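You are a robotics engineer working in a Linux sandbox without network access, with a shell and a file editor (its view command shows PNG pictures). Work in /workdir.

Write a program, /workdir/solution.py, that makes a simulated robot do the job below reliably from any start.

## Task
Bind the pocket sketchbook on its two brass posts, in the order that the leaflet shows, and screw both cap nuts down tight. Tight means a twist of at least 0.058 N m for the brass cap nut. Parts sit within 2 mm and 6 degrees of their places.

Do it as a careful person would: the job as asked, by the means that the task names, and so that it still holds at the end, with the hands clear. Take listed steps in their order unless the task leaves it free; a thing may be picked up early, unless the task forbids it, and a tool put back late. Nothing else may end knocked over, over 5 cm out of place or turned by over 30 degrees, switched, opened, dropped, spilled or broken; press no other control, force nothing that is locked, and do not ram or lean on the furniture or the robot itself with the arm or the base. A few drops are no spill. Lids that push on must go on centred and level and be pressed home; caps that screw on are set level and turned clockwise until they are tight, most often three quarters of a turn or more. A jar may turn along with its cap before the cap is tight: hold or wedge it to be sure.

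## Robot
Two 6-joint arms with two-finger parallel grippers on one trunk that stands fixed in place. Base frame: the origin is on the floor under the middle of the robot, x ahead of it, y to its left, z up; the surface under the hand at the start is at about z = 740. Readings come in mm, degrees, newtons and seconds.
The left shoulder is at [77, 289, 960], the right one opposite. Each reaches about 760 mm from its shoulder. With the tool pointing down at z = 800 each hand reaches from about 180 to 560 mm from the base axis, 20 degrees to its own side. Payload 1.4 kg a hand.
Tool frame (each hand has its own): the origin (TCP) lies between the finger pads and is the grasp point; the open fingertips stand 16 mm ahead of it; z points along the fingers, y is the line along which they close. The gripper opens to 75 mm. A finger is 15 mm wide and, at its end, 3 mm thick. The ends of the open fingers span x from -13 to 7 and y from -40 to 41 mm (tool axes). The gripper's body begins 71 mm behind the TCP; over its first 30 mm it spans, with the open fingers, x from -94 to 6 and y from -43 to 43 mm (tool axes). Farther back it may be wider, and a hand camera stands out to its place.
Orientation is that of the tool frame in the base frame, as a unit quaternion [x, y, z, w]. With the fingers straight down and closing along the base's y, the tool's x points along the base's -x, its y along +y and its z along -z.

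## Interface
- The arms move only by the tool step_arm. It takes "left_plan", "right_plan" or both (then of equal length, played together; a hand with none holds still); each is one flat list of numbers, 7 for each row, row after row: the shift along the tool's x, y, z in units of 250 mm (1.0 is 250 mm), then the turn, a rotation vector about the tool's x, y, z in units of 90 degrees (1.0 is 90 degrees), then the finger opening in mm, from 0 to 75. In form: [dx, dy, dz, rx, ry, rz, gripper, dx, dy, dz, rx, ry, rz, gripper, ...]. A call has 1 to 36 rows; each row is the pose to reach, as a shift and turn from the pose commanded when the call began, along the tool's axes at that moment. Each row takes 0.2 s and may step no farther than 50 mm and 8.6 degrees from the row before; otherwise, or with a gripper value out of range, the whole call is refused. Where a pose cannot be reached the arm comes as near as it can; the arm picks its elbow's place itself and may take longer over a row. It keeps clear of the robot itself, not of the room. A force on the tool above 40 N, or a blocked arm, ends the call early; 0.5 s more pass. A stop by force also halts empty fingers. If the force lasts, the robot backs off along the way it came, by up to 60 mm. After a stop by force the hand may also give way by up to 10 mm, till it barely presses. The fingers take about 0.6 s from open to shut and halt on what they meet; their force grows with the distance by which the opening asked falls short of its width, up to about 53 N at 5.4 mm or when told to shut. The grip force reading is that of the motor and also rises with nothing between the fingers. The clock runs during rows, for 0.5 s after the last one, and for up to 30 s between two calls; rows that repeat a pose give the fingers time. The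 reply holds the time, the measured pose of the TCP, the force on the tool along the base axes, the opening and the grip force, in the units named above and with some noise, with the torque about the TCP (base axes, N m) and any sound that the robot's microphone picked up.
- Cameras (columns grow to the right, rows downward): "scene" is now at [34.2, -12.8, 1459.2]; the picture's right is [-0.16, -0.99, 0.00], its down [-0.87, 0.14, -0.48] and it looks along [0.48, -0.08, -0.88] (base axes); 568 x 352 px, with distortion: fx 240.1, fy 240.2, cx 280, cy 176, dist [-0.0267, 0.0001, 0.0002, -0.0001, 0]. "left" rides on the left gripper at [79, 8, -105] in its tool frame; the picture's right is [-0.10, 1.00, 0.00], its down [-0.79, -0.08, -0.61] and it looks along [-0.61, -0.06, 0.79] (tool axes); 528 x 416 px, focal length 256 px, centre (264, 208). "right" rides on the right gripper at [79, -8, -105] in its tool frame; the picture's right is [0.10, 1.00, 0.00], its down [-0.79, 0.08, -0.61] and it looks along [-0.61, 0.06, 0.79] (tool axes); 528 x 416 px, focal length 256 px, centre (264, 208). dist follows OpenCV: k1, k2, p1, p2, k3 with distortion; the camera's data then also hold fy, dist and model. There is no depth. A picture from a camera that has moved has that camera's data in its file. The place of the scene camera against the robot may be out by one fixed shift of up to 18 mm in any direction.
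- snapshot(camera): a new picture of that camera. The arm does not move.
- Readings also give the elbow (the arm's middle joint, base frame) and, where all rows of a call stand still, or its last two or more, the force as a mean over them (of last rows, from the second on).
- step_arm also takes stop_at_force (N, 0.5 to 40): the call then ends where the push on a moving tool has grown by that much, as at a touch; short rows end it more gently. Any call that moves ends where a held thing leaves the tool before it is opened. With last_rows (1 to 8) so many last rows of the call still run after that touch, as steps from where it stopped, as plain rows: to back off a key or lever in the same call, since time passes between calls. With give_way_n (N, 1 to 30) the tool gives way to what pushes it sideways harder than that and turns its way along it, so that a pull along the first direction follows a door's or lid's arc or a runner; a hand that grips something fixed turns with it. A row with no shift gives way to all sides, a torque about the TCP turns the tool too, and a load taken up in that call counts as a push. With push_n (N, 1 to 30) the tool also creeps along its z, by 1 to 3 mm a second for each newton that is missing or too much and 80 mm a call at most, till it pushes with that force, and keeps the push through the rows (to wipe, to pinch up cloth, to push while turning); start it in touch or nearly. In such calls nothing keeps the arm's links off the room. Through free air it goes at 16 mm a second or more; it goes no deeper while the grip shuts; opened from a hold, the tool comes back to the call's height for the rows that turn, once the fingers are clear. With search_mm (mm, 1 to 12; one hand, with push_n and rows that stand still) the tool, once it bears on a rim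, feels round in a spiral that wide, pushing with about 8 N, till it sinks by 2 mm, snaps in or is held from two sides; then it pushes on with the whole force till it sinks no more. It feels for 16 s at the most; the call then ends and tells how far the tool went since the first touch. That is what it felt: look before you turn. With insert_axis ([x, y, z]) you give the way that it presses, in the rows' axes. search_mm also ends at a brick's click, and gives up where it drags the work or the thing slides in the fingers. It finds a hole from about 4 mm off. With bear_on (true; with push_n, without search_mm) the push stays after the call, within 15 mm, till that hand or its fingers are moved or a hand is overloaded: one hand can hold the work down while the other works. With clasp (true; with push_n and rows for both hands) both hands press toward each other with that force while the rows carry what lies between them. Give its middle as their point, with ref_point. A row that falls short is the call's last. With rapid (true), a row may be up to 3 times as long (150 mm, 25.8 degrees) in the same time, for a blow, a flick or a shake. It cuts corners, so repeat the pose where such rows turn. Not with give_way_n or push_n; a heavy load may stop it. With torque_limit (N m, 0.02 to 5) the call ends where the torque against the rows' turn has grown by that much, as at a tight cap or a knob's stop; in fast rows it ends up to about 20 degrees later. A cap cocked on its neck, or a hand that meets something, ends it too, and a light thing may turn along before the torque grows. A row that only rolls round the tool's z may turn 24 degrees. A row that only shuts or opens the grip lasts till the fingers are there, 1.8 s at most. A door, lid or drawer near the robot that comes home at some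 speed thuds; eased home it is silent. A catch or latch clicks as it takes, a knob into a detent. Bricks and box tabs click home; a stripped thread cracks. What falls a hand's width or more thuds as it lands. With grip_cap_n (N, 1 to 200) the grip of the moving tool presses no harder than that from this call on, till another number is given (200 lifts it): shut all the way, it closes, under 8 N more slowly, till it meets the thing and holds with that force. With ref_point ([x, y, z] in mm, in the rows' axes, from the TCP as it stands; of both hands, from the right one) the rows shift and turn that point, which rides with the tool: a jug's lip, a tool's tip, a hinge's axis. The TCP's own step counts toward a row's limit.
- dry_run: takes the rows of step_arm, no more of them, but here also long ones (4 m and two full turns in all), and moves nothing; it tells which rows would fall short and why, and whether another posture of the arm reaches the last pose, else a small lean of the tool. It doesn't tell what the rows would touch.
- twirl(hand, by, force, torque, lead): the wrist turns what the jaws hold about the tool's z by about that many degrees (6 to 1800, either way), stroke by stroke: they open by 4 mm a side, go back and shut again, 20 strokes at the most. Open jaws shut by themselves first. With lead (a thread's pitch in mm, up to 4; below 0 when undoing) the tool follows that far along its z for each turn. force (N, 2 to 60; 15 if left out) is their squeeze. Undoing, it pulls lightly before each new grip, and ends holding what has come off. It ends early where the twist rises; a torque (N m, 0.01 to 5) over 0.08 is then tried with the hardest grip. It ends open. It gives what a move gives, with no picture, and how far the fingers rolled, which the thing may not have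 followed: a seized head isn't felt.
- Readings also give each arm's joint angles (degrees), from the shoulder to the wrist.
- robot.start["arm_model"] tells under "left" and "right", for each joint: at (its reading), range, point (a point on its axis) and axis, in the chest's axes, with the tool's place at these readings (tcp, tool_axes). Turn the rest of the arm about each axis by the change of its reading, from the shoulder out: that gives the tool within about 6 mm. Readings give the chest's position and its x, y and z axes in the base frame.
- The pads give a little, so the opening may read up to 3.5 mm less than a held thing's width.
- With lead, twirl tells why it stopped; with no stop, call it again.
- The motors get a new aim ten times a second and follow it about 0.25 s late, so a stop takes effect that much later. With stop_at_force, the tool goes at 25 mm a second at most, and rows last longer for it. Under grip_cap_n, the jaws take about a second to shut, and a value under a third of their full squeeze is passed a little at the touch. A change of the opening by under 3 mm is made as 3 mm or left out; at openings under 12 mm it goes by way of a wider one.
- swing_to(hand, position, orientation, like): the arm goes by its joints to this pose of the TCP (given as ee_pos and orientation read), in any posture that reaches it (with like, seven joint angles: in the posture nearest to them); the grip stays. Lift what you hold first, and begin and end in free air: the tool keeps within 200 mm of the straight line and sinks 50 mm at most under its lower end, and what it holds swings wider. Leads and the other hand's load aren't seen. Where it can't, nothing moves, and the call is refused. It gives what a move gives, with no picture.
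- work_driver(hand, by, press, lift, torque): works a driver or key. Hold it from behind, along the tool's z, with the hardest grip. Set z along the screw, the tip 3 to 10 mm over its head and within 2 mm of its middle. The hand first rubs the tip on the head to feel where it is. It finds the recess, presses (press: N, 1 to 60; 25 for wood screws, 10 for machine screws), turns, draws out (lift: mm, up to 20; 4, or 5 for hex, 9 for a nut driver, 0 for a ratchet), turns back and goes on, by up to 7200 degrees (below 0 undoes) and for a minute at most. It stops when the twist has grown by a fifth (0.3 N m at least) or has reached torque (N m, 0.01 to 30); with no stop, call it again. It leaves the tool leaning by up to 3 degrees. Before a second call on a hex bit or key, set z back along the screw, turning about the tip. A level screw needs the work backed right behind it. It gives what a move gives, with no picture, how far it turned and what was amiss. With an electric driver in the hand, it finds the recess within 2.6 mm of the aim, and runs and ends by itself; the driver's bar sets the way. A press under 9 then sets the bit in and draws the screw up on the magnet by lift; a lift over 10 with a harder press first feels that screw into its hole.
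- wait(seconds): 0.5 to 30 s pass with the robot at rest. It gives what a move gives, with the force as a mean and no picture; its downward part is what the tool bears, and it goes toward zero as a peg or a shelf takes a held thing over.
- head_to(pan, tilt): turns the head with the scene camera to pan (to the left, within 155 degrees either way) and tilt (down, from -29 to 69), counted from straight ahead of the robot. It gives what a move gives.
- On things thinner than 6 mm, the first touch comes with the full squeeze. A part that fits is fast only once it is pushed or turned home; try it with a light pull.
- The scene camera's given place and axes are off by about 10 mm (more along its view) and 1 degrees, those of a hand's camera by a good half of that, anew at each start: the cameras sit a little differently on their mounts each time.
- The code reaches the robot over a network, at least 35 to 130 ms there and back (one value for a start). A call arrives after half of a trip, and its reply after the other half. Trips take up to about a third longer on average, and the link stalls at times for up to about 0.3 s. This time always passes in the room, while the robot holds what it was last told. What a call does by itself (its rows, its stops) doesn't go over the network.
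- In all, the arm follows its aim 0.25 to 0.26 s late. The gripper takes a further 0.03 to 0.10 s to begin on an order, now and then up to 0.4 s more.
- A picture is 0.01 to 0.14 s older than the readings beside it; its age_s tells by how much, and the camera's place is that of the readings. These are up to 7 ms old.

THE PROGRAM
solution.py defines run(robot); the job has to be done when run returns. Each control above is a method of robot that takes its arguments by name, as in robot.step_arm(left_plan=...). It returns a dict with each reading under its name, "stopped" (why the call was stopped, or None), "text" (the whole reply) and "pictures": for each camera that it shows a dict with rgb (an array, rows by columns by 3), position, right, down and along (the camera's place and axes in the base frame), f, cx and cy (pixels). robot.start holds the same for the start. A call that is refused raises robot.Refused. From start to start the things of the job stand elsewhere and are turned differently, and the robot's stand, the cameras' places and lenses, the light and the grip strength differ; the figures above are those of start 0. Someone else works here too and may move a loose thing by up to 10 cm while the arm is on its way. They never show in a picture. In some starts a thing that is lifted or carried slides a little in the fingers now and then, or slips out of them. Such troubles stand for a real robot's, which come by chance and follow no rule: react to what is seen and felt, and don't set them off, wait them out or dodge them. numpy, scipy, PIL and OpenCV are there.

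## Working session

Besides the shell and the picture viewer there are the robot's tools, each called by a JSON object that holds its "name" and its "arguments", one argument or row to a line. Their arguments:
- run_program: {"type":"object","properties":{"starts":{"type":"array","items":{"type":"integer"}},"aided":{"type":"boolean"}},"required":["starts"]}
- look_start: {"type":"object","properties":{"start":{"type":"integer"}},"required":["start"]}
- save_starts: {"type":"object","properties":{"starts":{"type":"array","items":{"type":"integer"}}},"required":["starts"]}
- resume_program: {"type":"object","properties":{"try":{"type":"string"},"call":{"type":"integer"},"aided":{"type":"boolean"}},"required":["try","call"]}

Start 0 reads:
time: 0.0
left_ee_pos: [314.6, 114.6, 954.9]
left_orientation: [0.0, 1.0, 0.001, 0.002]
left_wrist_force: [0.0, -1.1, -0.1]
left_torque: [-0.01, 0.0, -0.02]
left_opening: 75.1
left_finger_force: 0.1
left_joint angles: [31.9, 17.4, 0.0, 90.1, 72.3, 90.2, 31.9]
left_elbow: [144.0, 247.9, 1212.1]
right_ee_pos: [296.4, -154.9, 987.1]
right_orientation: [0.0, 1.0, 0.003, 0.002]
right_wrist_force: [-0.1, -0.6, 0.6]
right_torque: [0.01, 0.01, -0.02]
right_opening: 75.1
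right_finger_force: 0.1
right_joint angles: [27.3, 9.2, 0.0, 92.9, 77.5, 89.8, 27.3]
right_elbow: [115.1, -271.0, 1221.0]
chest position: [-0.1, -0.0, 959.9]
chest axes: [[1.0, 0.0, 0.0], [0.0, 1.0, 0.0], [0.0, 0.0, 1.0]]
head pan, tilt: [-9.1, 61.2]
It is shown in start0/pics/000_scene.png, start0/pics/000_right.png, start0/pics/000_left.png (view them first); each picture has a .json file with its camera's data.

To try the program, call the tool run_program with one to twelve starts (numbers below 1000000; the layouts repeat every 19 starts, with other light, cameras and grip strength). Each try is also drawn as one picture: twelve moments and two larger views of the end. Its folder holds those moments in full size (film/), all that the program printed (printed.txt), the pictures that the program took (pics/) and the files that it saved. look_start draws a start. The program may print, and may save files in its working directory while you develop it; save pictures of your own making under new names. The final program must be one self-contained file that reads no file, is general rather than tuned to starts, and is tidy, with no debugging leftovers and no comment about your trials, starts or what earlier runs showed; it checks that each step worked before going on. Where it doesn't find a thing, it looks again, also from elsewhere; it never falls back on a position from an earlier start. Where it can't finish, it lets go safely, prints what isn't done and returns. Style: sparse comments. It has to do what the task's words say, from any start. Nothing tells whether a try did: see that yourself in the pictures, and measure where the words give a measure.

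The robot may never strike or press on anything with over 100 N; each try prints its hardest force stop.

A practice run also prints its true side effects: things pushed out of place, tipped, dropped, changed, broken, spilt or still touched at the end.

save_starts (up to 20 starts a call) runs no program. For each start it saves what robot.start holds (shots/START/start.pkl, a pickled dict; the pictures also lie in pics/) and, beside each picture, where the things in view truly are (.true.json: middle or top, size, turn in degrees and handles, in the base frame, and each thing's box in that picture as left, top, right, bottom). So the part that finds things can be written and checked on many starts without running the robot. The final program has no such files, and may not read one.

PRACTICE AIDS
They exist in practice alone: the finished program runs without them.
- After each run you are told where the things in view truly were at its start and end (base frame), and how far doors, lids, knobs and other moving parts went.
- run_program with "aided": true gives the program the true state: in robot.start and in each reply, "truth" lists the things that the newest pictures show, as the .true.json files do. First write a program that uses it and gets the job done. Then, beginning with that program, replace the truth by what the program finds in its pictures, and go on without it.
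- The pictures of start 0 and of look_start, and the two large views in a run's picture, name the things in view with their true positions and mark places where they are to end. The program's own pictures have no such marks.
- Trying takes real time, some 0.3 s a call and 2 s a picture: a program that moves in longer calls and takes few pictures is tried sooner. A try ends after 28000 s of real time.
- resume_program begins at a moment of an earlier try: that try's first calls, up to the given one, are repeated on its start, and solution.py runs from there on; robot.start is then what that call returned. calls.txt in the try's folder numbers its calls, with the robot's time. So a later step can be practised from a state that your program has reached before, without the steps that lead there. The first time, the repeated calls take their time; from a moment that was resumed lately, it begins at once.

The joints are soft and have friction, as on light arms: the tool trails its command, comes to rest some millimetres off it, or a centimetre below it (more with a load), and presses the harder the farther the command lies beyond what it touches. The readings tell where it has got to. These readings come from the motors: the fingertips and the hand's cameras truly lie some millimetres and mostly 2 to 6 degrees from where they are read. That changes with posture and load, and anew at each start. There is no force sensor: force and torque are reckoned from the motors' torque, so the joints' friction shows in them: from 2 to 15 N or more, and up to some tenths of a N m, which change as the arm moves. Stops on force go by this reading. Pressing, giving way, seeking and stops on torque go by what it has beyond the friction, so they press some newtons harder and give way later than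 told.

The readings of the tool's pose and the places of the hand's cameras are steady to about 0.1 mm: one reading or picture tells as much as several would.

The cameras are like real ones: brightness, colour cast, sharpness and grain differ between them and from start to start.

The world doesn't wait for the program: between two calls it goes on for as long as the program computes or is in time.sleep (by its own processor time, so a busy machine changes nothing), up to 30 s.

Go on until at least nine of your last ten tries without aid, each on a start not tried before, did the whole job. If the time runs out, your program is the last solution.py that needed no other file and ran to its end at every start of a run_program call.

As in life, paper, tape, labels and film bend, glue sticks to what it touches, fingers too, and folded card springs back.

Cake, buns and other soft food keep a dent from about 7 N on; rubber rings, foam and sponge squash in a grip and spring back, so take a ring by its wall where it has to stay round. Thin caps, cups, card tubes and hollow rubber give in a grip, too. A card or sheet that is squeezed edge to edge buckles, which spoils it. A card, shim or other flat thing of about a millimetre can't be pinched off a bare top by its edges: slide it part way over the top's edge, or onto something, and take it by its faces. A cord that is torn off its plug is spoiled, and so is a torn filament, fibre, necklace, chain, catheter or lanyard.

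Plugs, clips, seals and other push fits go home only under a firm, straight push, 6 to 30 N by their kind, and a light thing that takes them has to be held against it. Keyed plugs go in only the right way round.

```bash
cd /workdir; ls -laR . | head -50; cat start0/pics/*.json; nproc; free -g; python3 -V
```

```text
.:
total 16
drwxr-xr-x  4 agent agent 4096 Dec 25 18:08 .
drwxr-xr-x 22 root  root  4096 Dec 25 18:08 ..
drwxr-xr-x  2 agent agent 4096 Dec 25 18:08 pics
drwxr-xr-x  3 agent agent 4096 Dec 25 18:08 start0

./pics:
total 8
drwxr-xr-x 2 agent agent 4096 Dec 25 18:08 .
drwxr-xr-x 4 agent agent 4096 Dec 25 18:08 ..

./start0:
total 12
drwxr-xr-x 3 agent agent 4096 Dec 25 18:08 .
drwxr-xr-x 4 agent agent 4096 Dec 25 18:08 ..
drwxr-xr-x 2 agent agent 4096 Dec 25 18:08 pics

./start0/pics:
total 976
drwxr-xr-x 2 agent agent   4096 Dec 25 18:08 .
drwxr-xr-x 3 agent agent   4096 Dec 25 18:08 ..
-rw-r--r-- 1 agent agent    194 Jan  1  1970 000_left.json
-rw-r--r-- 1 agent agent 333169 Jan  1  1970 000_left.png
-rw-r--r-- 1 agent agent    197 Jan  1  1970 000_right.json
-rw-r--r-- 1 agent agent 348566 Jan  1  1970 000_right.png
-rw-r--r-- 1 agent agent    273 Jan  1  1970 000_scene.json
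-rw-r--r-- 1 agent agent 289191 Jan  1  1970 000_scene.png
{"position": [234.6, 122.0, 1059.3], "right": [0.0991, 0.9951, -0.0], "down": [0.7842, -0.0781, 0.6157], "along": [0.6126, -0.061, -0.7881], "f": 255.8, "cx": 264.0, "cy": 208.0, "age_s": 0.039}{"position": [216.5, -163.5, 1091.5], "right": [-0.0956, 0.9954, 0.0049], "down": [0.7849, 0.0724, 0.6154], "along": [0.6123, 0.0626, -0.7882], "f": 255.8, "cx": 264.0, "cy": 208.0, "age_s": 0.016}{"position": [34.2, -12.8, 1459.2], "right": [-0.1573, -0.9875, 0.0], "down": [-0.8653, 0.1378, -0.482], "along": [0.476, -0.0758, -0.8762], "f": 240.1, "cx": 280.0, "cy": 176.0, "fy": 240.2, "dist": [-0.0267, 0.0001, 0.0002, -0.0001, 0], "model": "radial", "age_s": 0.022}2
               total        used        free      shared  buff/cache   available
Mem:               3           0           3           0           0           3
Swap:              0           0           0
Python 3.13.15
```

View /workdir/start0/pics/000_scene.png

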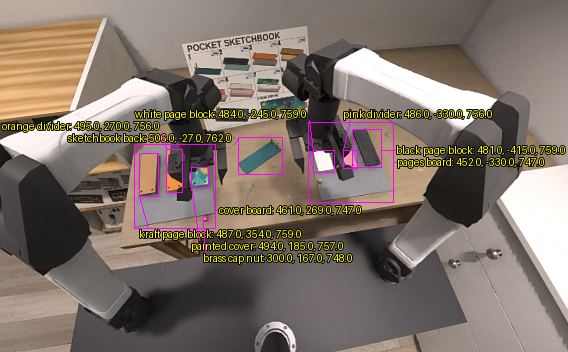

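View /workdir/start0/pics/000_right.png

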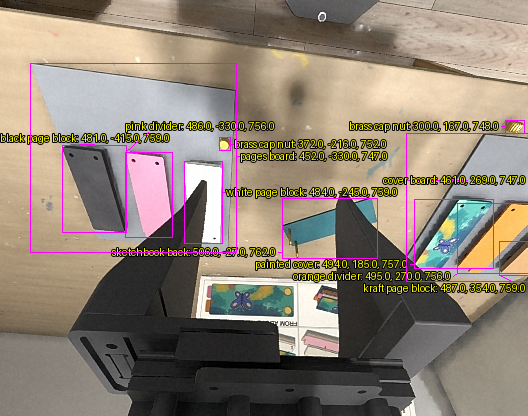

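View /workdir/start0/pics/000_left.png

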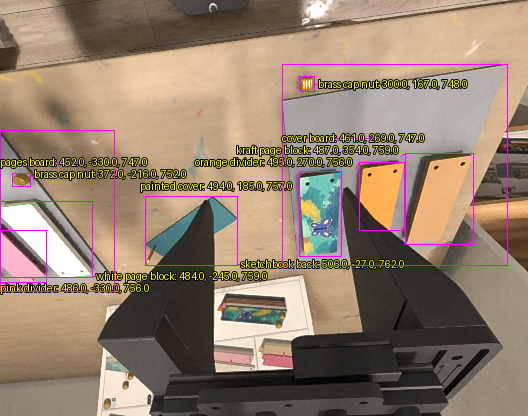

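{"name": "save_starts", "arguments": {
  "starts": [0,1,2,3,4,5,6,7,8,9,10,11,12,13,14,15,16,17,18]
}}

```text
shots/0: start.pkl, pics/000_scene.true.json, pics/000_right.true.json, pics/000_left.true.json
shots/1: start.pkl, pics/000_scene.true.json, pics/000_right.true.json, pics/000_left.true.json
shots/2: start.pkl, pics/000_scene.true.json, pics/000_right.true.json, pics/000_left.true.json
shots/3: start.pkl, pics/000_scene.true.json, pics/000_right.true.json, pics/000_left.true.json
shots/4: start.pkl, pics/000_scene.true.json, pics/000_right.true.json, pics/000_left.true.json
shots/5: start.pkl, pics/000_scene.true.json, pics/000_right.true.json, pics/000_left.true.json
shots/6: start.pkl, pics/000_scene.true.json, pics/000_right.true.json, pics/000_left.true.json
shots/7: start.pkl, pics/000_scene.true.json, pics/000_right.true.json, pics/000_left.true.json
shots/8: start.pkl, pics/000_scene.true.json, pics/000_right.true.json, pics/000_left.true.json
shots/9: start.pkl, pics/000_scene.true.json, pics/000_right.true.json, pics/000_left.true.json
shots/10: start.pkl, pics/000_scene.true.json, pics/000_right.true.json, pics/000_left.true.json
shots/11: start.pkl, pics/000_scene.true.json, pics/000_right.true.json, pics/000_left.true.json
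shots/12: start.pkl, pics/000_scene.true.json, pics/000_right.true.json, pics/000_left.true.json
shots/13: start.pkl, pics/000_scene.true.json, pics/000_right.true.json, pics/000_left.true.json
shots/14: start.pkl, pics/000_scene.true.json, pics/000_right.true.json, pics/000_left.true.json
shots/15: start.pkl, pics/000_scene.true.json, pics/000_right.true.json, pics/000_left.true.json
shots/16: start.pkl, pics/000_scene.true.json, pics/000_right.true.json, pics/000_left.true.json
shots/17: start.pkl, pics/000_scene.true.json, pics/000_right.true.json, pics/000_left.true.json
shots/18: start.pkl, pics/000_scene.true.json, pics/000_right.true.json, pics/000_left.true.json
```

```bash
cd /workdir; ls -R shots/0; cat shots/0/pics/000_scene.true.json; echo; cat shots/0/pics/000_right.true.json; echo; python3 -c "
import pickle
s=pickle.load(open('shots/0/start.pkl','rb'))
for k,v in s.items():
    if k=='pictures':
        for c,p in v.items(): print(c,{a:(b if a!='rgb' else b.shape) for a,b in p.items()})
    else: print(k,':',v)
"
```

```text
shots/0:
pics
start.pkl

shots/0/pics:
000_left.json
000_left.png
000_left.true.json
000_right.json
000_right.png
000_right.true.json
000_scene.json
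000_scene.png
000_scene.true.json
{"time_s": 0.0, "things": [{"name": "sketchbook back", "centre": [506.0, -27.0, 762.0], "size": [160.0, 56.0, 45.0], "yaw": 121.0, "tilt": 0, "foot_top_z": [740.0, 785.0], "box": [238, 137, 282, 174]}, {"name": "black page block", "centre": [481.0, -415.0, 759.0], "size": [157.0, 54.0, 8.0], "yaw": 0.0, "tilt": 0, "foot_top_z": [755.0, 763.0], "box": [352, 129, 381, 167]}, {"name": "orange divider", "centre": [495.0, 270.0, 756.0], "size": [168.0, 54.0, 3.0], "yaw": 2.0, "tilt": 0, "foot_top_z": [755.0, 758.0], "box": [166, 149, 182, 192]}, {"name": "kraft page block", "centre": [487.0, 354.0, 759.0], "size": [157.0, 54.0, 8.0], "yaw": 2.0, "tilt": 0, "foot_top_z": [755.0, 763.0], "box": [139, 153, 158, 196]}, {"name": "pink divider", "centre": [486.0, -330.0, 756.0], "size": [168.0, 54.0, 3.0], "yaw": 0.0, "tilt": 0, "foot_top_z": [755.0, 758.0], "box": [343, 150, 357, 168]}, {"name": "white page block", "centre": [484.0, -245.0, 759.0], "size": [157.0, 54.0, 8.0], "yaw": 180.0, "tilt": 0, "foot_top_z": [755.0, 763.0], "box": [313, 150, 334, 172]}, {"name": "painted cover", "centre": [494.0, 185.0, 757.0], "size": [160.0, 56.0, 4.0], "yaw": 2.0, "tilt": 0, "foot_top_z": [755.0, 759.0], "box": [191, 167, 208, 187]}, {"name": "brass cap nut", "centre": [300.0, 167.0, 748.0], "size": [15.0, 15.0, 12.0], "yaw": -88.0, "tilt": 90, "foot_top_z": [737.0, 758.0], "box": [203, 216, 208, 221]}, {"name": "brass cap nut", "centre": [372.0, -216.0, 752.0], "size": [15.0, 15.0, 12.0], "yaw": -91.0, "tilt": 0, "foot_top_z": [746.0, 758.0]}, {"name": "cover board", "centre": [461.0, 269.0, 747.0], "size": [250.0, 300.0, 15.0], "yaw": -88.0, "tilt": 0, "foot_top_z": [740.0, 755.0], "box": [134, 144, 215, 228]}, {"name": "pages board", "centre": [452.0,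 -330.0, 747.0], "size": [250.0, 300.0, 15.0], "yaw": -90.0, "tilt": 0, "foot_top_z": [740.0, 755.0], "box": [308, 122, 393, 202]}]}
{"time_s": 0.0, "things": [{"name": "sketchbook back", "centre": [506.0, -27.0, 762.0], "size": [160.0, 56.0, 45.0], "yaw": 121.0, "tilt": 0, "foot_top_z": [740.0, 785.0], "box": [282, 198, 377, 258]}, {"name": "black page block", "centre": [481.0, -415.0, 759.0], "size": [157.0, 54.0, 8.0], "yaw": 0.0, "tilt": 0, "foot_top_z": [755.0, 763.0], "box": [62, 145, 126, 232]}, {"name": "orange divider", "centre": [495.0, 270.0, 756.0], "size": [168.0, 54.0, 3.0], "yaw": 2.0, "tilt": 0, "foot_top_z": [755.0, 758.0], "box": [457, 203, 528, 273]}, {"name": "kraft page block", "centre": [487.0, 354.0, 759.0], "size": [157.0, 54.0, 8.0], "yaw": 2.0, "tilt": 0, "foot_top_z": [755.0, 763.0], "box": [499, 241, 528, 275]}, {"name": "pink divider", "centre": [486.0, -330.0, 756.0], "size": [168.0, 54.0, 3.0], "yaw": 0.0, "tilt": 0, "foot_top_z": [755.0, 758.0], "box": [125, 152, 172, 237]}, {"name": "white page block", "centre": [484.0, -245.0, 759.0], "size": [157.0, 54.0, 8.0], "yaw": 180.0, "tilt": 0, "foot_top_z": [755.0, 763.0], "box": [184, 161, 222, 243]}, {"name": "painted cover", "centre": [494.0, 185.0, 757.0], "size": [160.0, 56.0, 4.0], "yaw": 2.0, "tilt": 0, "foot_top_z": [755.0, 759.0], "box": [414, 199, 493, 268]}, {"name": "brass cap nut", "centre": [300.0, 167.0, 748.0], "size": [15.0, 15.0, 12.0], "yaw": -88.0, "tilt": 90, "foot_top_z": [737.0, 758.0], "box": [505, 120, 524, 133]}, {"name": "brass cap nut", "centre": [372.0, -216.0, 752.0], "size": [15.0, 15.0, 12.0], "yaw": -91.0, "tilt": 0, "foot_top_z": [746.0, 758.0], "box": [219, 137, 230, 150]}, {"name": "cover board", "centre": [461.0, 269.0, 747.0], "size": [250.0, 300.0, 15.0],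 "yaw": -88.0, "tilt": 0, "foot_top_z": [740.0, 755.0], "box": [406, 133, 528, 281]}, {"name": "pages board", "centre": [452.0, -330.0, 747.0], "size": [250.0, 300.0, 15.0], "yaw": -90.0, "tilt": 0, "foot_top_z": [740.0, 755.0], "box": [30, 63, 236, 252]}]}
stopped : None
text : time: 0.0
left_ee_pos: [314.6, 114.6, 954.9]
left_orientation: [0.0, 1.0, 0.001, 0.002]
left_wrist_force: [0.0, -1.1, -0.1]
left_torque: [-0.01, 0.0, -0.02]
left_opening: 75.1
left_finger_force: 0.1
left_joint angles: [31.9, 17.4, 0.0, 90.1, 72.3, 90.2, 31.9]
left_elbow: [144.0, 247.9, 1212.1]
right_ee_pos: [296.4, -154.9, 987.1]
right_orientation: [0.0, 1.0, 0.003, 0.002]
right_wrist_force: [-0.1, -0.6, 0.6]
right_torque: [0.01, 0.01, -0.02]
right_opening: 75.1
right_finger_force: 0.1
right_joint angles: [27.3, 9.2, 0.0, 92.9, 77.5, 89.8, 27.3]
right_elbow: [115.1, -271.0, 1221.0]
chest position: [-0.1, -0.0, 959.9]
chest axes: [[1.0, 0.0, 0.0], [0.0, 1.0, 0.0], [0.0, 0.0, 1.0]]
head pan, tilt: [-9.1, 61.2]
time : 0.0
left_ee_pos : [314.6, 114.6, 954.9]
left_orientation : [0.0, 1.0, 0.001, 0.002]
left_wrist_force : [0.0, -1.1, -0.1]
left_torque : [-0.01, 0.0, -0.02]
left_opening : 75.1
left_finger_force : 0.1
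left_joint angles : [31.9, 17.4, 0.0, 90.1, 72.3, 90.2, 31.9]
left_elbow : [144.0, 247.9, 1212.1]
right_ee_pos : [296.4, -154.9, 987.1]
right_orientation : [0.0, 1.0, 0.003, 0.002]
right_wrist_force : [-0.1, -0.6, 0.6]
right_torque : [0.01, 0.01, -0.02]
right_opening : 75.1
right_finger_force : 0.1
right_joint angles : [27.3, 9.2, 0.0, 92.9, 77.5, 89.8, 27.3]
right_elbow : [115.1, -271.0, 1221.0]
chest position : [-0.1, -0.0, 959.9]
chest axes : [[1.0, 0.0, 0.0], [0.0, 1.0, 0.0], [0.0, 0.0, 1.0]]
head pan, tilt : [-9.1, 61.2]
scene {'position': array([  34.2,  -12.8, 1459.2]), 'right': array([-0.1573, -0.9875,  0.    ]), 'down': array([-0.8653,  0.1378, -0.482 ]), 'along': array([ 0.476 , -0.0758, -0.8762]), 'f': 240.1, 'cx': 280.0, 'cy': 176.0, 'fy': 240.2, 'dist': array([-0.0267,  0.0001,  0.0002, -0.0001,  0.    ]), 'model': 'radial', 'age_s': 0.022, 'rgb': (352, 568, 3)}
right {'position': array([ 216.5, -163.5, 1091.5]), 'right': array([-0.0956,  0.9954,  0.0049]), 'down': array([0.7849, 0.0724, 0.6154]), 'along': array([ 0.6123,  0.0626, -0.7882]), 'f': 255.8, 'cx': 264.0, 'cy': 208.0, 'age_s': 0.016, 'rgb': (416, 528, 3)}
left {'position': array([ 234.6,  122. , 1059.3]), 'right': array([ 0.0991,  0.9951, -0.    ]), 'down': array([ 0.7842, -0.0781,  0.6157]), 'along': array([ 0.6126, -0.061 , -0.7881]), 'f': 255.8, 'cx': 264.0, 'cy': 208.0, 'age_s': 0.039, 'rgb': (416, 528, 3)}
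arm_model : {'left': {'at': [31.93, 17.42, 0.0, 90.13, 72.29, 90.17, 31.88], 'range': [[-148.0, 173.0], [-88.0, 118.0], [0.0, 0.0], [2.0, 175.0], [-88.0, 88.0], [2.0, 178.0], [-118.0, 118.0]], 'point': [[60.0, 300.0, -40.9], [77.0, 289.4, 0.0], [77.0, 289.4, 0.0], [144.1, 247.6, 251.9], [357.7, 114.5, 235.2], [391.4, 93.5, 161.3], [358.0, 114.4, 125.9]], 'axis': [[0.0, 0.0, -1.0], [0.5288, 0.8487, 0.0], [0.0, 0.0, 0.0], [0.5288, 0.8487, 0.0], [0.5288, 0.8487, 0.0], [0.8487, -0.5288, 0.0027], [-0.0039, -0.0011, 1.0]], 'slides': [False, False, False, False, False, False, False], 'tcp': [314.5, 114.6, -5.3], 'tool_axes': [[-1.0, 0.0007, -0.0039], [0.0007, 1.0, 0.0011], [0.0039, 0.0011, -1.0]]}, 'right': {'at': [27.25, 9.24, 0.0, 92.92, 77.51, 89.75, 27.3], 'range': [[-148.0, 173.0], [-88.0, 118.0], [0.0, 0.0], [2.0, 175.0], [-88.0, 88.0], [2.0, 178.0], [-118.0, 118.0]], 'point': [[60.0, -300.0, -40.9], [77.8, -290.8, 0.0], [77.8, -290.8, 0.0], [115.4, -271.4, 260.6], [339.6, -155.9, 267.6], [375.1, -137.7, 193.8], [340.1, -155.5, 158.3]], 'axis': [[0.0, 0.0, 1.0], [-0.4579, 0.889, 0.0], [0.0, 0.0, 0.0], [-0.4579, 0.889, 0.0], [-0.4579, 0.889, 0.0], [-0.889, -0.4579, -0.0057], [0.0031, 0.0065, -1.0]], 'slides': [False, False, False, False, False, False, False], 'tcp': [296.5, -154.7, 27.2], 'tool_axes': [[-1.0, 0.0008, -0.0031], [0.0008, 1.0, 0.0065], [0.0031, 0.0065, -1.0]]}}
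```

```bash
cd /workdir; mkdir -p tmp; cat > tmp/sum.py <<'E'
import json,pickle,glob
for s in range(19):
    th={}
    for c in ['scene','left','right']:
        for t in json.load(open(f'shots/{s}/pics/000_{c}.true.json'))['things']:
            th[(t['name'],tuple(t['centre']))]=t
    st=pickle.load(open(f'shots/{s}/start.pkl','rb'))
    print('---',s,st['left_ee_pos'],st['right_ee_pos'],st['head pan, tilt'],st['chest position'],st['pictures']['scene']['f'],st['pictures']['left']['f'],st['pictures']['right']['f'])
    for k,t in sorted(th.items(),key=lambda kv:-kv[1]['centre'][1]):
        print('  ',t['name'],t['centre'],t['size'],t['yaw'],t['tilt'],t['foot_top_z'],{a:b for a,b in t.items() if a not in ('name','centre','size','yaw','tilt','foot_top_z','box')})
E
python3 tmp/sum.py
python3 -c "
from PIL import Image
im=Image.open('shots/0/pics/000_scene.png'); im.crop((120,10,420,240)).resize((1500,1150),Image.LANCZOS).save('tmp/a.png')"
```

```text
--- 0 [314.6, 114.6, 954.9] [296.4, -154.9, 987.1] [-9.1, 61.2] [-0.1, -0.0, 959.9] 240.1 255.8 255.8
   kraft page block [487.0, 354.0, 759.0] [157.0, 54.0, 8.0] 2.0 0 [755.0, 763.0] {}
   orange divider [495.0, 270.0, 756.0] [168.0, 54.0, 3.0] 2.0 0 [755.0, 758.0] {}
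   cover board [461.0, 269.0, 747.0] [250.0, 300.0, 15.0] -88.0 0 [740.0, 755.0] {}
   painted cover [494.0, 185.0, 757.0] [160.0, 56.0, 4.0] 2.0 0 [755.0, 759.0] {}
   brass cap nut [300.0, 167.0, 748.0] [15.0, 15.0, 12.0] -88.0 90 [737.0, 758.0] {}
   sketchbook back [506.0, -27.0, 762.0] [160.0, 56.0, 45.0] 121.0 0 [740.0, 785.0] {}
   brass cap nut [372.0, -216.0, 752.0] [15.0, 15.0, 12.0] -91.0 0 [746.0, 758.0] {}
   white page block [484.0, -245.0, 759.0] [157.0, 54.0, 8.0] 180.0 0 [755.0, 763.0] {}
   pink divider [486.0, -330.0, 756.0] [168.0, 54.0, 3.0] 0.0 0 [755.0, 758.0] {}
   pages board [452.0, -330.0, 747.0] [250.0, 300.0, 15.0] -90.0 0 [740.0, 755.0] {}
   black page block [481.0, -415.0, 759.0] [157.0, 54.0, 8.0] 0.0 0 [755.0, 763.0] {}
--- 1 [362.2, 471.5, 952.3] [231.1, -500.8, 954.3] [-13.5, 60.5] [-0.1, -0.1, 960.0] 248.2 255.8 255.8
   kraft page block [485.0, 285.0, 759.0] [157.0, 54.0, 8.0] 5.0 0 [755.0, 763.0] {}
   orange divider [498.0, 201.0, 756.0] [168.0, 54.0, 3.0] 5.0 0 [755.0, 758.0] {}
   cover board [464.0, 198.0, 747.0] [250.0, 300.0, 15.0] -85.0 0 [740.0, 755.0] {}
   brass cap nut [296.0, 160.0, 746.0] [15.0, 15.0, 12.0] -167.0 0 [740.0, 752.0] {}
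   painted cover [502.0, 116.0, 757.0] [160.0, 56.0, 4.0] 5.0 0 [755.0, 759.0] {}
   sketchbook back [520.0, -113.0, 762.0] [160.0, 56.0, 45.0] 154.0 0 [740.0, 785.0] {}
   brass cap nut [403.0, -242.0, 746.0] [15.0, 15.0, 12.0] -95.0 0 [740.0, 752.0] {}
   white page block [484.0, -295.0, 759.0] [157.0, 54.0, 8.0] 180.0 0 [755.0, 763.0] {}
   pink divider [486.0, -380.0, 756.0] [168.0, 54.0, 3.0] 0.0 0 [755.0, 758.0] {}
   pages board [452.0, -380.0, 747.0] [250.0, 300.0, 15.0] -90.0 0 [740.0, 755.0] {}
   black page block [481.0, -465.0, 759.0] [157.0, 54.0, 8.0] 0.0 0 [755.0, 763.0] {}
--- 2 [259.6, 82.3, 994.0] [341.2, -200.0, 979.4] [-6.0, 50.7] [-0.1, 0.0, 959.9] 251.7 255.8 255.8
   kraft page block [462.0, 393.0, 759.0] [157.0, 54.0, 8.0] 9.0 0 [755.0, 763.0] {}
   orange divider [481.0, 310.0, 756.0] [168.0, 54.0, 3.0] 9.0 0 [755.0, 758.0] {}
   cover board [448.0, 305.0, 747.0] [250.0, 300.0, 15.0] -81.0 0 [740.0, 755.0] {}
   brass cap nut [370.0, 283.0, 752.0] [15.0, 15.0, 12.0] 169.0 0 [746.0, 758.0] {}
   painted cover [491.0, 226.0, 757.0] [160.0, 56.0, 4.0] 9.0 0 [755.0, 759.0] {}
   sketchbook back [397.0, 15.0, 762.0] [160.0, 56.0, 45.0] 14.0 0 [740.0, 785.0] {}
   white page block [484.0, -195.0, 759.0] [157.0, 54.0, 8.0] 180.0 0 [755.0, 763.0] {}
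   pink divider [486.0, -280.0, 756.0] [168.0, 54.0, 3.0] 0.0 0 [755.0, 758.0] {}
   pages board [452.0, -280.0, 747.0] [250.0, 300.0, 15.0] -90.0 0 [740.0, 755.0] {}
   black page block [481.0, -365.0, 759.0] [157.0, 54.0, 8.0] 0.0 0 [755.0, 763.0] {}
   brass cap nut [352.0, -369.0, 752.0] [15.0, 15.0, 12.0] -145.0 0 [746.0, 758.0] {}
--- 3 [302.2, 143.8, 982.7] [341.5, -197.6, 954.8] [-3.5, 63.8] [0.1, -0.0, 959.9] 279.1 255.8 255.8
   kraft page block [409.0, 359.0, 759.0] [157.0, 54.0, 8.0] -3.0 0 [755.0, 763.0] {}
   cover board [376.0, 275.0, 747.0] [250.0, 300.0, 15.0] -93.0 0 [740.0, 755.0] {}
   orange divider [410.0, 274.0, 756.0] [168.0, 54.0, 3.0] -3.0 0 [755.0, 758.0] {}
   painted cover [401.0, 189.0, 757.0] [160.0, 56.0, 4.0] -3.0 0 [755.0, 759.0] {}
   brass cap nut [225.0, 163.0, 752.0] [15.0, 15.0, 12.0] 101.0 0 [746.0, 758.0] {}
   binding leaflet [681.0, 42.0, 873.0] [420.0, 193.0, 265.0] -86.0 0 [740.0, 1005.0] {}
   sketchbook back [354.0, 16.0, 762.0] [160.0, 56.0, 45.0] -97.0 0 [740.0, 785.0] {}
   white page block [384.0, -245.0, 759.0] [157.0, 54.0, 8.0] 180.0 0 [755.0, 763.0] {}
   brass cap nut [245.0, -250.0, 752.0] [15.0, 15.0, 12.0] -121.0 0 [746.0, 758.0] {}
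   pink divider [386.0, -330.0, 756.0] [168.0, 54.0, 3.0] 0.0 0 [755.0, 758.0] {}
   pages board [352.0, -330.0, 747.0] [250.0, 300.0, 15.0] -90.0 0 [740.0, 755.0] {}
   black page block [381.0, -415.0, 759.0] [157.0, 54.0, 8.0] 0.0 0 [755.0, 763.0] {}
--- 4 [299.7, 149.4, 1005.7] [302.1, -140.4, 1009.5] [3.5, 61.9] [0.1, -0.0, 960.1] 231.0 255.8 255.8
   kraft page block [435.0, 368.0, 759.0] [157.0, 54.0, 8.0] 8.0 0 [755.0, 763.0] {}
   orange divider [452.0, 285.0, 756.0] [168.0, 54.0, 3.0] 8.0 0 [755.0, 758.0] {}
   cover board [418.0, 280.0, 747.0] [250.0, 300.0, 15.0] -82.0 0 [740.0, 755.0] {}
   painted cover [459.0, 200.0, 757.0] [160.0, 56.0, 4.0] 8.0 0 [755.0, 759.0] {}
   brass cap nut [311.0, 159.0, 752.0] [15.0, 15.0, 12.0] -22.0 0 [746.0, 758.0] {}
   sketchbook back [476.0, 36.0, 762.0] [160.0, 56.0, 45.0] 174.0 0 [740.0, 785.0] {}
   white page block [434.0, -195.0, 759.0] [157.0, 54.0, 8.0] -180.0 0 [755.0, 763.0] {}
   pink divider [436.0, -280.0, 756.0] [168.0, 54.0, 3.0] 0.0 0 [755.0, 758.0] {}
   pages board [402.0, -280.0, 747.0] [250.0, 300.0, 15.0] -90.0 0 [740.0, 755.0] {}
   black page block [431.0, -365.0, 759.0] [157.0, 54.0, 8.0] 0.0 0 [755.0, 763.0] {}
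   brass cap nut [318.0, -376.0, 752.0] [15.0, 15.0, 12.0] -60.0 0 [746.0, 758.0] {}
--- 5 [304.7, 137.8, 955.1] [258.5, -88.7, 1015.0] [2.9, 63.9] [0.2, 0.2, 960.0] 244.8 255.8 255.8
   kraft page block [389.0, 404.0, 759.0] [157.0, 54.0, 8.0] 2.0 0 [755.0, 763.0] {}
   brass cap nut [292.0, 366.0, 752.0] [15.0, 15.0, 12.0] 4.0 0 [746.0, 758.0] {}
   orange divider [398.0, 320.0, 756.0] [168.0, 54.0, 3.0] 2.0 0 [755.0, 758.0] {}
   cover board [364.0, 318.0, 747.0] [250.0, 300.0, 15.0] -88.0 0 [740.0, 755.0] {}
   painted cover [397.0, 234.0, 757.0] [160.0, 56.0, 4.0] 2.0 0 [755.0, 759.0] {}
   binding leaflet [674.0, 63.0, 873.0] [420.0, 193.0, 265.0] -84.0 0 [740.0, 1005.0] {}
   sketchbook back [430.0, 43.0, 762.0] [160.0, 56.0, 45.0] 55.0 0 [740.0, 785.0] {}
   white page block [384.0, -195.0, 759.0] [157.0, 54.0, 8.0] 180.0 0 [755.0, 763.0] {}
   brass cap nut [271.0, -242.0, 752.0] [15.0, 15.0, 12.0] 124.0 0 [746.0, 758.0] {}
   pink divider [386.0, -280.0, 756.0] [168.0, 54.0, 3.0] 0.0 0 [755.0, 758.0] {}
   pages board [352.0, -280.0, 747.0] [250.0, 300.0, 15.0] -90.0 0 [740.0, 755.0] {}
   black page block [381.0, -365.0, 759.0] [157.0, 54.0, 8.0] 0.0 0 [755.0, 763.0] {}
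--- 6 [257.4, 472.7, 954.2] [268.9, -456.9, 952.9] [14.9, 67.3] [0.0, 0.2, 959.9] 249.3 255.8 255.8
   kraft page block [506.0, 377.0, 759.0] [157.0, 54.0, 8.0] 0.0 0 [755.0, 763.0] {}
   brass cap nut [397.0, 342.0, 752.0] [15.0, 15.0, 12.0] 98.0 0 [746.0, 758.0] {}
   orange divider [511.0, 292.0, 756.0] [168.0, 54.0, 3.0] 0.0 0 [755.0, 758.0] {}
   cover board [477.0, 292.0, 747.0] [250.0, 300.0, 15.0] -90.0 0 [740.0, 755.0] {}
   painted cover [506.0, 207.0, 757.0] [160.0, 56.0, 4.0] 0.0 0 [755.0, 759.0] {}
   sketchbook back [530.0, 15.0, 762.0] [160.0, 56.0, 45.0] -122.0 0 [740.0, 785.0] {}
   brass cap nut [414.0, -149.0, 749.0] [15.0, 15.0, 12.0] 148.0 31 [739.0, 760.0] {}
   white page block [534.0, -195.0, 759.0] [157.0, 54.0, 8.0] -180.0 0 [755.0, 763.0] {}
   pink divider [536.0, -280.0, 756.0] [168.0, 54.0, 3.0] 0.0 0 [755.0, 758.0] {}
   pages board [502.0, -280.0, 747.0] [250.0, 300.0, 15.0] -90.0 0 [740.0, 755.0] {}
   black page block [531.0, -365.0, 759.0] [157.0, 54.0, 8.0] 0.0 0 [755.0, 763.0] {}
--- 7 [310.4, 118.1, 991.3] [263.5, -464.8, 979.0] [-0.1, 60.9] [-0.1, -0.1, 960.1] 269.9 255.8 255.8
   kraft page block [427.0, 391.0, 759.0] [157.0, 54.0, 8.0] -5.0 0 [755.0, 763.0] {}
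   cover board [391.0, 309.0, 747.0] [250.0, 300.0, 15.0] -95.0 0 [740.0, 755.0] {}
   orange divider [425.0, 306.0, 756.0] [168.0, 54.0, 3.0] -5.0 0 [755.0, 758.0] {}
   painted cover [414.0, 222.0, 757.0] [160.0, 56.0, 4.0] -5.0 0 [755.0, 759.0] {}
   brass cap nut [310.0, 209.0, 752.0] [15.0, 15.0, 12.0] -125.0 0 [746.0, 758.0] {}
   sketchbook back [484.0, 18.0, 762.0] [160.0, 56.0, 45.0] -40.0 0 [740.0, 785.0] {}
   white page block [434.0, -195.0, 759.0] [157.0, 54.0, 8.0] 180.0 0 [755.0, 763.0] {}
   pink divider [436.0, -280.0, 756.0] [168.0, 54.0, 3.0] 0.0 0 [755.0, 758.0] {}
   pages board [402.0, -280.0, 747.0] [250.0, 300.0, 15.0] -90.0 0 [740.0, 755.0] {}
   brass cap nut [296.0, -283.0, 752.0] [15.0, 15.0, 12.0] 34.0 0 [746.0, 758.0] {}
   black page block [431.0, -365.0, 759.0] [157.0, 54.0, 8.0] 0.0 0 [755.0, 763.0] {}
--- 8 [319.1, 101.7, 955.8] [254.0, -474.8, 954.1] [-7.7, 58.4] [-0.1, 0.2, 960.1] 241.6 255.8 255.8
   kraft page block [519.0, 391.0, 759.0] [157.0, 54.0, 8.0] -2.0 0 [755.0, 763.0] {}
   cover board [487.0, 307.0, 747.0] [250.0, 300.0, 15.0] -92.0 0 [740.0, 755.0] {}
   orange divider [521.0, 306.0, 756.0] [168.0, 54.0, 3.0] -2.0 0 [755.0, 758.0] {}
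   brass cap nut [408.0, 250.0, 752.0] [15.0, 15.0, 12.0] -15.0 0 [746.0, 758.0] {}
   painted cover [514.0, 221.0, 757.0] [160.0, 56.0, 4.0] -2.0 0 [755.0, 759.0] {}
   sketchbook back [524.0, 37.0, 762.0] [160.0, 56.0, 45.0] 24.0 0 [740.0, 785.0] {}
   white page block [534.0, -195.0, 759.0] [157.0, 54.0, 8.0] 180.0 0 [755.0, 763.0] {}
   pink divider [536.0, -280.0, 756.0] [168.0, 54.0, 3.0] 0.0 0 [755.0, 758.0] {}
   pages board [502.0, -280.0, 747.0] [250.0, 300.0, 15.0] -90.0 0 [740.0, 755.0] {}
   black page block [531.0, -365.0, 759.0] [157.0, 54.0, 8.0] 0.0 0 [755.0, 763.0] {}
   brass cap nut [534.0, -474.0, 746.0] [15.0, 15.0, 12.0] 126.0 0 [740.0, 752.0] {}
--- 9 [309.4, 122.7, 1000.5] [320.4, -91.1, 954.8] [-1.0, 62.3] [0.0, 0.1, 960.0] 279.9 255.8 255.8
   kraft page block [443.0, 450.0, 759.0] [157.0, 54.0, 8.0] -2.0 0 [755.0, 763.0] {}
   cover board [411.0, 366.0, 747.0] [250.0, 300.0, 15.0] -92.0 0 [740.0, 755.0] {}
   orange divider [445.0, 365.0, 756.0] [168.0, 54.0, 3.0] -2.0 0 [755.0, 758.0] {}
   painted cover [438.0, 280.0, 757.0] [160.0, 56.0, 4.0] -2.0 0 [755.0, 759.0] {}
   brass cap nut [281.0, 200.0, 746.0] [15.0, 15.0, 12.0] -50.0 0 [740.0, 752.0] {}
   sketchbook back [469.0, 50.0, 762.0] [160.0, 56.0, 45.0] 15.0 0 [740.0, 785.0] {}
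   white page block [434.0, -145.0, 759.0] [157.0, 54.0, 8.0] 180.0 0 [755.0, 763.0] {}
   pink divider [436.0, -230.0, 756.0] [168.0, 54.0, 3.0] 0.0 0 [755.0, 758.0] {}
   pages board [402.0, -230.0, 747.0] [250.0, 300.0, 15.0] -90.0 0 [740.0, 755.0] {}
   black page block [431.0, -315.0, 759.0] [157.0, 54.0, 8.0] 0.0 0 [755.0, 763.0] {}
   brass cap nut [305.0, -387.0, 746.0] [15.0, 15.0, 12.0] 127.0 0 [740.0, 752.0] {}
--- 10 [304.5, 137.8, 954.8] [308.8, -120.5, 955.0] [4.3, 64.5] [-0.1, -0.1, 960.1] 259.7 255.8 255.8
   kraft page block [415.0, 367.0, 759.0] [157.0, 54.0, 8.0] -2.0 0 [755.0, 763.0] {}
   cover board [383.0, 283.0, 747.0] [250.0, 300.0, 15.0] -92.0 0 [740.0, 755.0] {}
   orange divider [417.0, 282.0, 756.0] [168.0, 54.0, 3.0] -2.0 0 [755.0, 758.0] {}
   brass cap nut [225.0, 266.0, 749.0] [15.0, 15.0, 12.0] 144.0 29 [739.0, 759.0] {}
   painted cover [409.0, 197.0, 757.0] [160.0, 56.0, 4.0] -2.0 0 [755.0, 759.0] {}
   binding leaflet [682.0, 26.0, 873.0] [420.0, 193.0, 265.0] -98.0 0 [740.0, 1005.0] {}
   sketchbook back [366.0, 22.0, 762.0] [160.0, 56.0, 45.0] -31.0 0 [740.0, 785.0] {}
   white page block [384.0, -195.0, 759.0] [157.0, 54.0, 8.0] 180.0 0 [755.0, 763.0] {}
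   pink divider [386.0, -280.0, 756.0] [168.0, 54.0, 3.0] 0.0 0 [755.0, 758.0] {}
   pages board [352.0, -280.0, 747.0] [250.0, 300.0, 15.0] -90.0 0 [740.0, 755.0] {}
   brass cap nut [256.0, -357.0, 752.0] [15.0, 15.0, 12.0] -33.0 0 [746.0, 758.0] {}
   black page block [381.0, -365.0, 759.0] [157.0, 54.0, 8.0] 0.0 0 [755.0, 763.0] {}
--- 11 [270.7, 449.4, 981.1] [335.6, -206.7, 954.8] [5.0, 55.4] [0.0, -0.0, 959.9] 285.4 255.8 255.8
   kraft page block [476.0, 372.0, 759.0] [157.0, 54.0, 8.0] 0.0 0 [755.0, 763.0] {}
   brass cap nut [326.0, 333.0, 752.0] [15.0, 15.0, 12.0] -39.0 0 [746.0, 758.0] {}
   orange divider [483.0, 287.0, 756.0] [168.0, 54.0, 3.0] 0.0 0 [755.0, 758.0] {}
   cover board [449.0, 287.0, 747.0] [250.0, 300.0, 15.0] -90.0 0 [740.0, 755.0] {}
   painted cover [479.0, 202.0, 757.0] [160.0, 56.0, 4.0] 0.0 0 [755.0, 759.0] {}
   sketchbook back [430.0, 48.0, 762.0] [160.0, 56.0, 45.0] 151.0 0 [740.0, 785.0] {}
   white page block [484.0, -195.0, 759.0] [157.0, 54.0, 8.0] 180.0 0 [755.0, 763.0] {}
   pink divider [486.0, -280.0, 756.0] [168.0, 54.0, 3.0] 0.0 0 [755.0, 758.0] {}
   pages board [452.0, -280.0, 747.0] [250.0, 300.0, 15.0] -90.0 0 [740.0, 755.0] {}
   black page block [481.0, -365.0, 759.0] [157.0, 54.0, 8.0] 0.0 0 [755.0, 763.0] {}
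   brass cap nut [499.0, -448.0, 746.0] [15.0, 15.0, 12.0] -39.0 0 [740.0, 752.0] {}
--- 12 [306.6, 134.1, 1005.5] [342.2, -192.0, 954.5] [-7.8, 57.9] [0.1, -0.0, 960.1] 291.8 255.8 255.8
   kraft page block [562.0, 340.0, 759.0] [157.0, 54.0, 8.0] -2.0 0 [755.0, 763.0] {}
   cover board [529.0, 257.0, 747.0] [250.0, 300.0, 15.0] -92.0 0 [740.0, 755.0] {}
   orange divider [563.0, 255.0, 756.0] [168.0, 54.0, 3.0] -2.0 0 [755.0, 758.0] {}
   brass cap nut [396.0, 213.0, 752.0] [15.0, 15.0, 12.0] 97.0 0 [746.0, 758.0] {}
   painted cover [556.0, 170.0, 757.0] [160.0, 56.0, 4.0] -2.0 0 [755.0, 759.0] {}
   sketchbook back [565.0, -42.0, 762.0] [160.0, 56.0, 45.0] 144.0 0 [740.0, 785.0] {}
   brass cap nut [522.0, -176.0, 746.0] [15.0, 15.0, 12.0] 169.0 0 [740.0, 752.0] {}
   white page block [584.0, -245.0, 759.0] [157.0, 54.0, 8.0] 180.0 0 [755.0, 763.0] {}
   pink divider [586.0, -330.0, 756.0] [168.0, 54.0, 3.0] 0.0 0 [755.0, 758.0] {}
   pages board [552.0, -330.0, 747.0] [250.0, 300.0, 15.0] -90.0 0 [740.0, 755.0] {}
   black page block [581.0, -415.0, 759.0] [157.0, 54.0, 8.0] 0.0 0 [755.0, 763.0] {}
--- 13 [279.0, 440.7, 952.8] [376.2, -226.6, 953.4] [-10.5, 54.0] [-0.0, 0.1, 960.0] 234.4 255.8 255.8
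   kraft page block [509.0, 383.0, 759.0] [157.0, 54.0, 8.0] 12.0 0 [755.0, 763.0] {}
   orange divider [532.0, 301.0, 756.0] [168.0, 54.0, 3.0] 12.0 0 [755.0, 758.0] {}
   cover board [499.0, 294.0, 747.0] [250.0, 300.0, 15.0] -78.0 0 [740.0, 755.0] {}
   painted cover [545.0, 217.0, 757.0] [160.0, 56.0, 4.0] 12.0 0 [755.0, 759.0] {}
   brass cap nut [406.0, 164.0, 752.0] [15.0, 15.0, 12.0] -98.0 0 [746.0, 758.0] {}
   sketchbook back [455.0, -66.0, 762.0] [160.0, 56.0, 45.0] 16.0 0 [740.0, 785.0] {}
   white page block [534.0, -195.0, 759.0] [157.0, 54.0, 8.0] 180.0 0 [755.0, 763.0] {}
   pink divider [536.0, -280.0, 756.0] [168.0, 54.0, 3.0] 0.0 0 [755.0, 758.0] {}
   pages board [502.0, -280.0, 747.0] [250.0, 300.0, 15.0] -90.0 0 [740.0, 755.0] {}
   black page block [531.0, -365.0, 759.0] [157.0, 54.0, 8.0] 0.0 0 [755.0, 763.0] {}
   brass cap nut [571.0, -438.0, 746.0] [15.0, 15.0, 12.0] -101.0 0 [740.0, 752.0] {}
--- 14 [291.2, 163.4, 1021.7] [321.5, -89.7, 954.7] [4.8, 58.6] [0.0, -0.1, 959.9] 259.7 255.8 255.8
   kraft page block [433.0, 368.0, 759.0] [157.0, 54.0, 8.0] -9.0 0 [755.0, 763.0] {}
   cover board [391.0, 288.0, 747.0] [250.0, 300.0, 15.0] -99.0 0 [740.0, 755.0] {}
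   orange divider [425.0, 283.0, 756.0] [168.0, 54.0, 3.0] -9.0 0 [755.0, 758.0] {}
   brass cap nut [302.0, 272.0, 752.0] [15.0, 15.0, 12.0] -144.0 0 [746.0, 758.0] {}
   painted cover [408.0, 200.0, 757.0] [160.0, 56.0, 4.0] -9.0 0 [755.0, 759.0] {}
   binding leaflet [693.0, 22.0, 873.0] [420.0, 193.0, 265.0] -90.0 0 [740.0, 1005.0] {}
   sketchbook back [423.0, 17.0, 762.0] [160.0, 56.0, 45.0] -42.0 0 [740.0, 785.0] {}
   brass cap nut [352.0, -120.0, 746.0] [15.0, 15.0, 12.0] -26.0 0 [740.0, 752.0] {}
   white page block [434.0, -195.0, 759.0] [157.0, 54.0, 8.0] -180.0 0 [755.0, 763.0] {}
   pink divider [436.0, -280.0, 756.0] [168.0, 54.0, 3.0] 0.0 0 [755.0, 758.0] {}
   pages board [402.0, -280.0, 747.0] [250.0, 300.0, 15.0] -90.0 0 [740.0, 755.0] {}
   black page block [431.0, -365.0, 759.0] [157.0, 54.0, 8.0] 0.0 0 [755.0, 763.0] {}
--- 15 [322.9, 88.9, 954.6] [328.8, -218.4, 954.9] [-11.7, 58.0] [-0.1, -0.2, 960.0] 299.6 255.8 255.8
   brass cap nut [427.0, 307.0, 752.0] [15.0, 15.0, 12.0] 88.0 0 [746.0, 758.0] {}
   kraft page block [544.0, 272.0, 759.0] [157.0, 54.0, 8.0] -9.0 0 [755.0, 763.0] {}
   cover board [502.0, 192.0, 747.0] [250.0, 300.0, 15.0] -99.0 0 [740.0, 755.0] {}
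   orange divider [536.0, 187.0, 756.0] [168.0, 54.0, 3.0] -9.0 0 [755.0, 758.0] {}
   painted cover [518.0, 104.0, 757.0] [160.0, 56.0, 4.0] -9.0 0 [755.0, 759.0] {}
   sketchbook back [503.0, -104.0, 762.0] [160.0, 56.0, 45.0] 46.0 0 [740.0, 785.0] {}
   brass cap nut [552.0, -232.0, 746.0] [15.0, 15.0, 12.0] -48.0 0 [740.0, 752.0] {}
   white page block [534.0, -295.0, 759.0] [157.0, 54.0, 8.0] 180.0 0 [755.0, 763.0] {}
   pink divider [536.0, -380.0, 756.0] [168.0, 54.0, 3.0] 0.0 0 [755.0, 758.0] {}
   pages board [502.0, -380.0, 747.0] [250.0, 300.0, 15.0] -90.0 0 [740.0, 755.0] {}
   black page block [531.0, -465.0, 759.0] [157.0, 54.0, 8.0] 0.0 0 [755.0, 763.0] {}
--- 16 [318.7, 102.0, 975.8] [286.4, -566.3, 955.4] [-16.2, 48.4] [-0.0, -0.0, 960.0] 251.7 255.8 255.8
   kraft page block [543.0, 269.0, 759.0] [157.0, 54.0, 8.0] 2.0 0 [755.0, 763.0] {}
   orange divider [550.0, 184.0, 756.0] [168.0, 54.0, 3.0] 2.0 0 [755.0, 758.0] {}
   cover board [516.0, 184.0, 747.0] [250.0, 300.0, 15.0] -88.0 0 [740.0, 755.0] {}
   brass cap nut [393.0, 141.0, 752.0] [15.0, 15.0, 12.0] -39.0 0 [746.0, 758.0] {}
   painted cover [549.0, 99.0, 757.0] [160.0, 56.0, 4.0] 2.0 0 [755.0, 759.0] {}
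   sketchbook back [548.0, -117.0, 762.0] [160.0, 56.0, 45.0] 131.0 0 [740.0, 785.0] {}
   brass cap nut [529.0, -222.0, 746.0] [15.0, 15.0, 12.0] 89.0 0 [740.0, 752.0] {}
   white page block [534.0, -295.0, 759.0] [157.0, 54.0, 8.0] 180.0 0 [755.0, 763.0] {}
   pink divider [536.0, -380.0, 756.0] [168.0, 54.0, 3.0] 0.0 0 [755.0, 758.0] {}
   pages board [502.0, -380.0, 747.0] [250.0, 300.0, 15.0] -90.0 0 [740.0, 755.0] {}
   black page block [531.0, -465.0, 759.0] [157.0, 54.0, 8.0] 0.0 0 [755.0, 763.0] {}
--- 17 [285.6, 423.5, 952.8] [346.2, -189.9, 954.8] [-7.8, 63.5] [0.1, 0.2, 960.0] 303.9 255.8 255.8
   kraft page block [449.0, 274.0, 759.0] [157.0, 54.0, 8.0] -2.0 0 [755.0, 763.0] {}
   cover board [417.0, 190.0, 747.0] [250.0, 300.0, 15.0] -92.0 0 [740.0, 755.0] {}
   orange divider [451.0, 188.0, 756.0] [168.0, 54.0, 3.0] -2.0 0 [755.0, 758.0] {}
   painted cover [444.0, 104.0, 757.0] [160.0, 56.0, 4.0] -2.0 0 [755.0, 759.0] {}
   brass cap nut [325.0, 94.0, 752.0] [15.0, 15.0, 12.0] 46.0 0 [746.0, 758.0] {}
   sketchbook back [434.0, -45.0, 762.0] [160.0, 56.0, 45.0] -112.0 0 [740.0, 785.0] {}
   binding leaflet [737.0, -99.0, 873.0] [420.0, 193.0, 265.0] -94.0 0 [740.0, 1005.0] {}
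   brass cap nut [331.0, -283.0, 752.0] [15.0, 15.0, 12.0] -55.0 0 [746.0, 758.0] {}
   white page block [434.0, -295.0, 759.0] [157.0, 54.0, 8.0] 180.0 0 [755.0, 763.0] {}
   pink divider [436.0, -380.0, 756.0] [168.0, 54.0, 3.0] 0.0 0 [755.0, 758.0] {}
   pages board [402.0, -380.0, 747.0] [250.0, 300.0, 15.0] -90.0 0 [740.0, 755.0] {}
   black page block [431.0, -465.0, 759.0] [157.0, 54.0, 8.0] 0.0 0 [755.0, 763.0] {}
--- 18 [272.8, 4.3, 977.4] [247.2, -595.8, 955.8] [1.5, 59.1] [0.2, 0.0, 959.9] 233.9 255.8 255.8
   kraft page block [423.0, 274.0, 759.0] [157.0, 54.0, 8.0] -5.0 0 [755.0, 763.0] {}
   brass cap nut [301.0, 266.0, 752.0] [15.0, 15.0, 12.0] 27.0 0 [746.0, 758.0] {}
   cover board [387.0, 192.0, 747.0] [250.0, 300.0, 15.0] -95.0 0 [740.0, 755.0] {}
   orange divider [421.0, 189.0, 756.0] [168.0, 54.0, 3.0] -5.0 0 [755.0, 758.0] {}
   painted cover [410.0, 104.0, 757.0] [160.0, 56.0, 4.0] -5.0 0 [755.0, 759.0] {}
   binding leaflet [691.0, -67.0, 873.0] [420.0, 193.0, 265.0] -91.0 0 [740.0, 1005.0] {}
   sketchbook back [356.0, -98.0, 762.0] [160.0, 56.0, 45.0] 161.0 0 [740.0, 785.0] {}
   white page block [434.0, -295.0, 759.0] [157.0, 54.0, 8.0] 180.0 0 [755.0, 763.0] {}
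   pink divider [436.0, -380.0, 756.0] [168.0, 54.0, 3.0] 0.0 0 [755.0, 758.0] {}
   pages board [402.0, -380.0, 747.0] [250.0, 300.0, 15.0] -90.0 0 [740.0, 755.0] {}
   brass cap nut [314.0, -440.0, 752.0] [15.0, 15.0, 12.0] -133.0 0 [746.0, 758.0] {}
   black page block [431.0, -465.0, 759.0] [157.0, 54.0, 8.0] 0.0 0 [755.0, 763.0] {}
```

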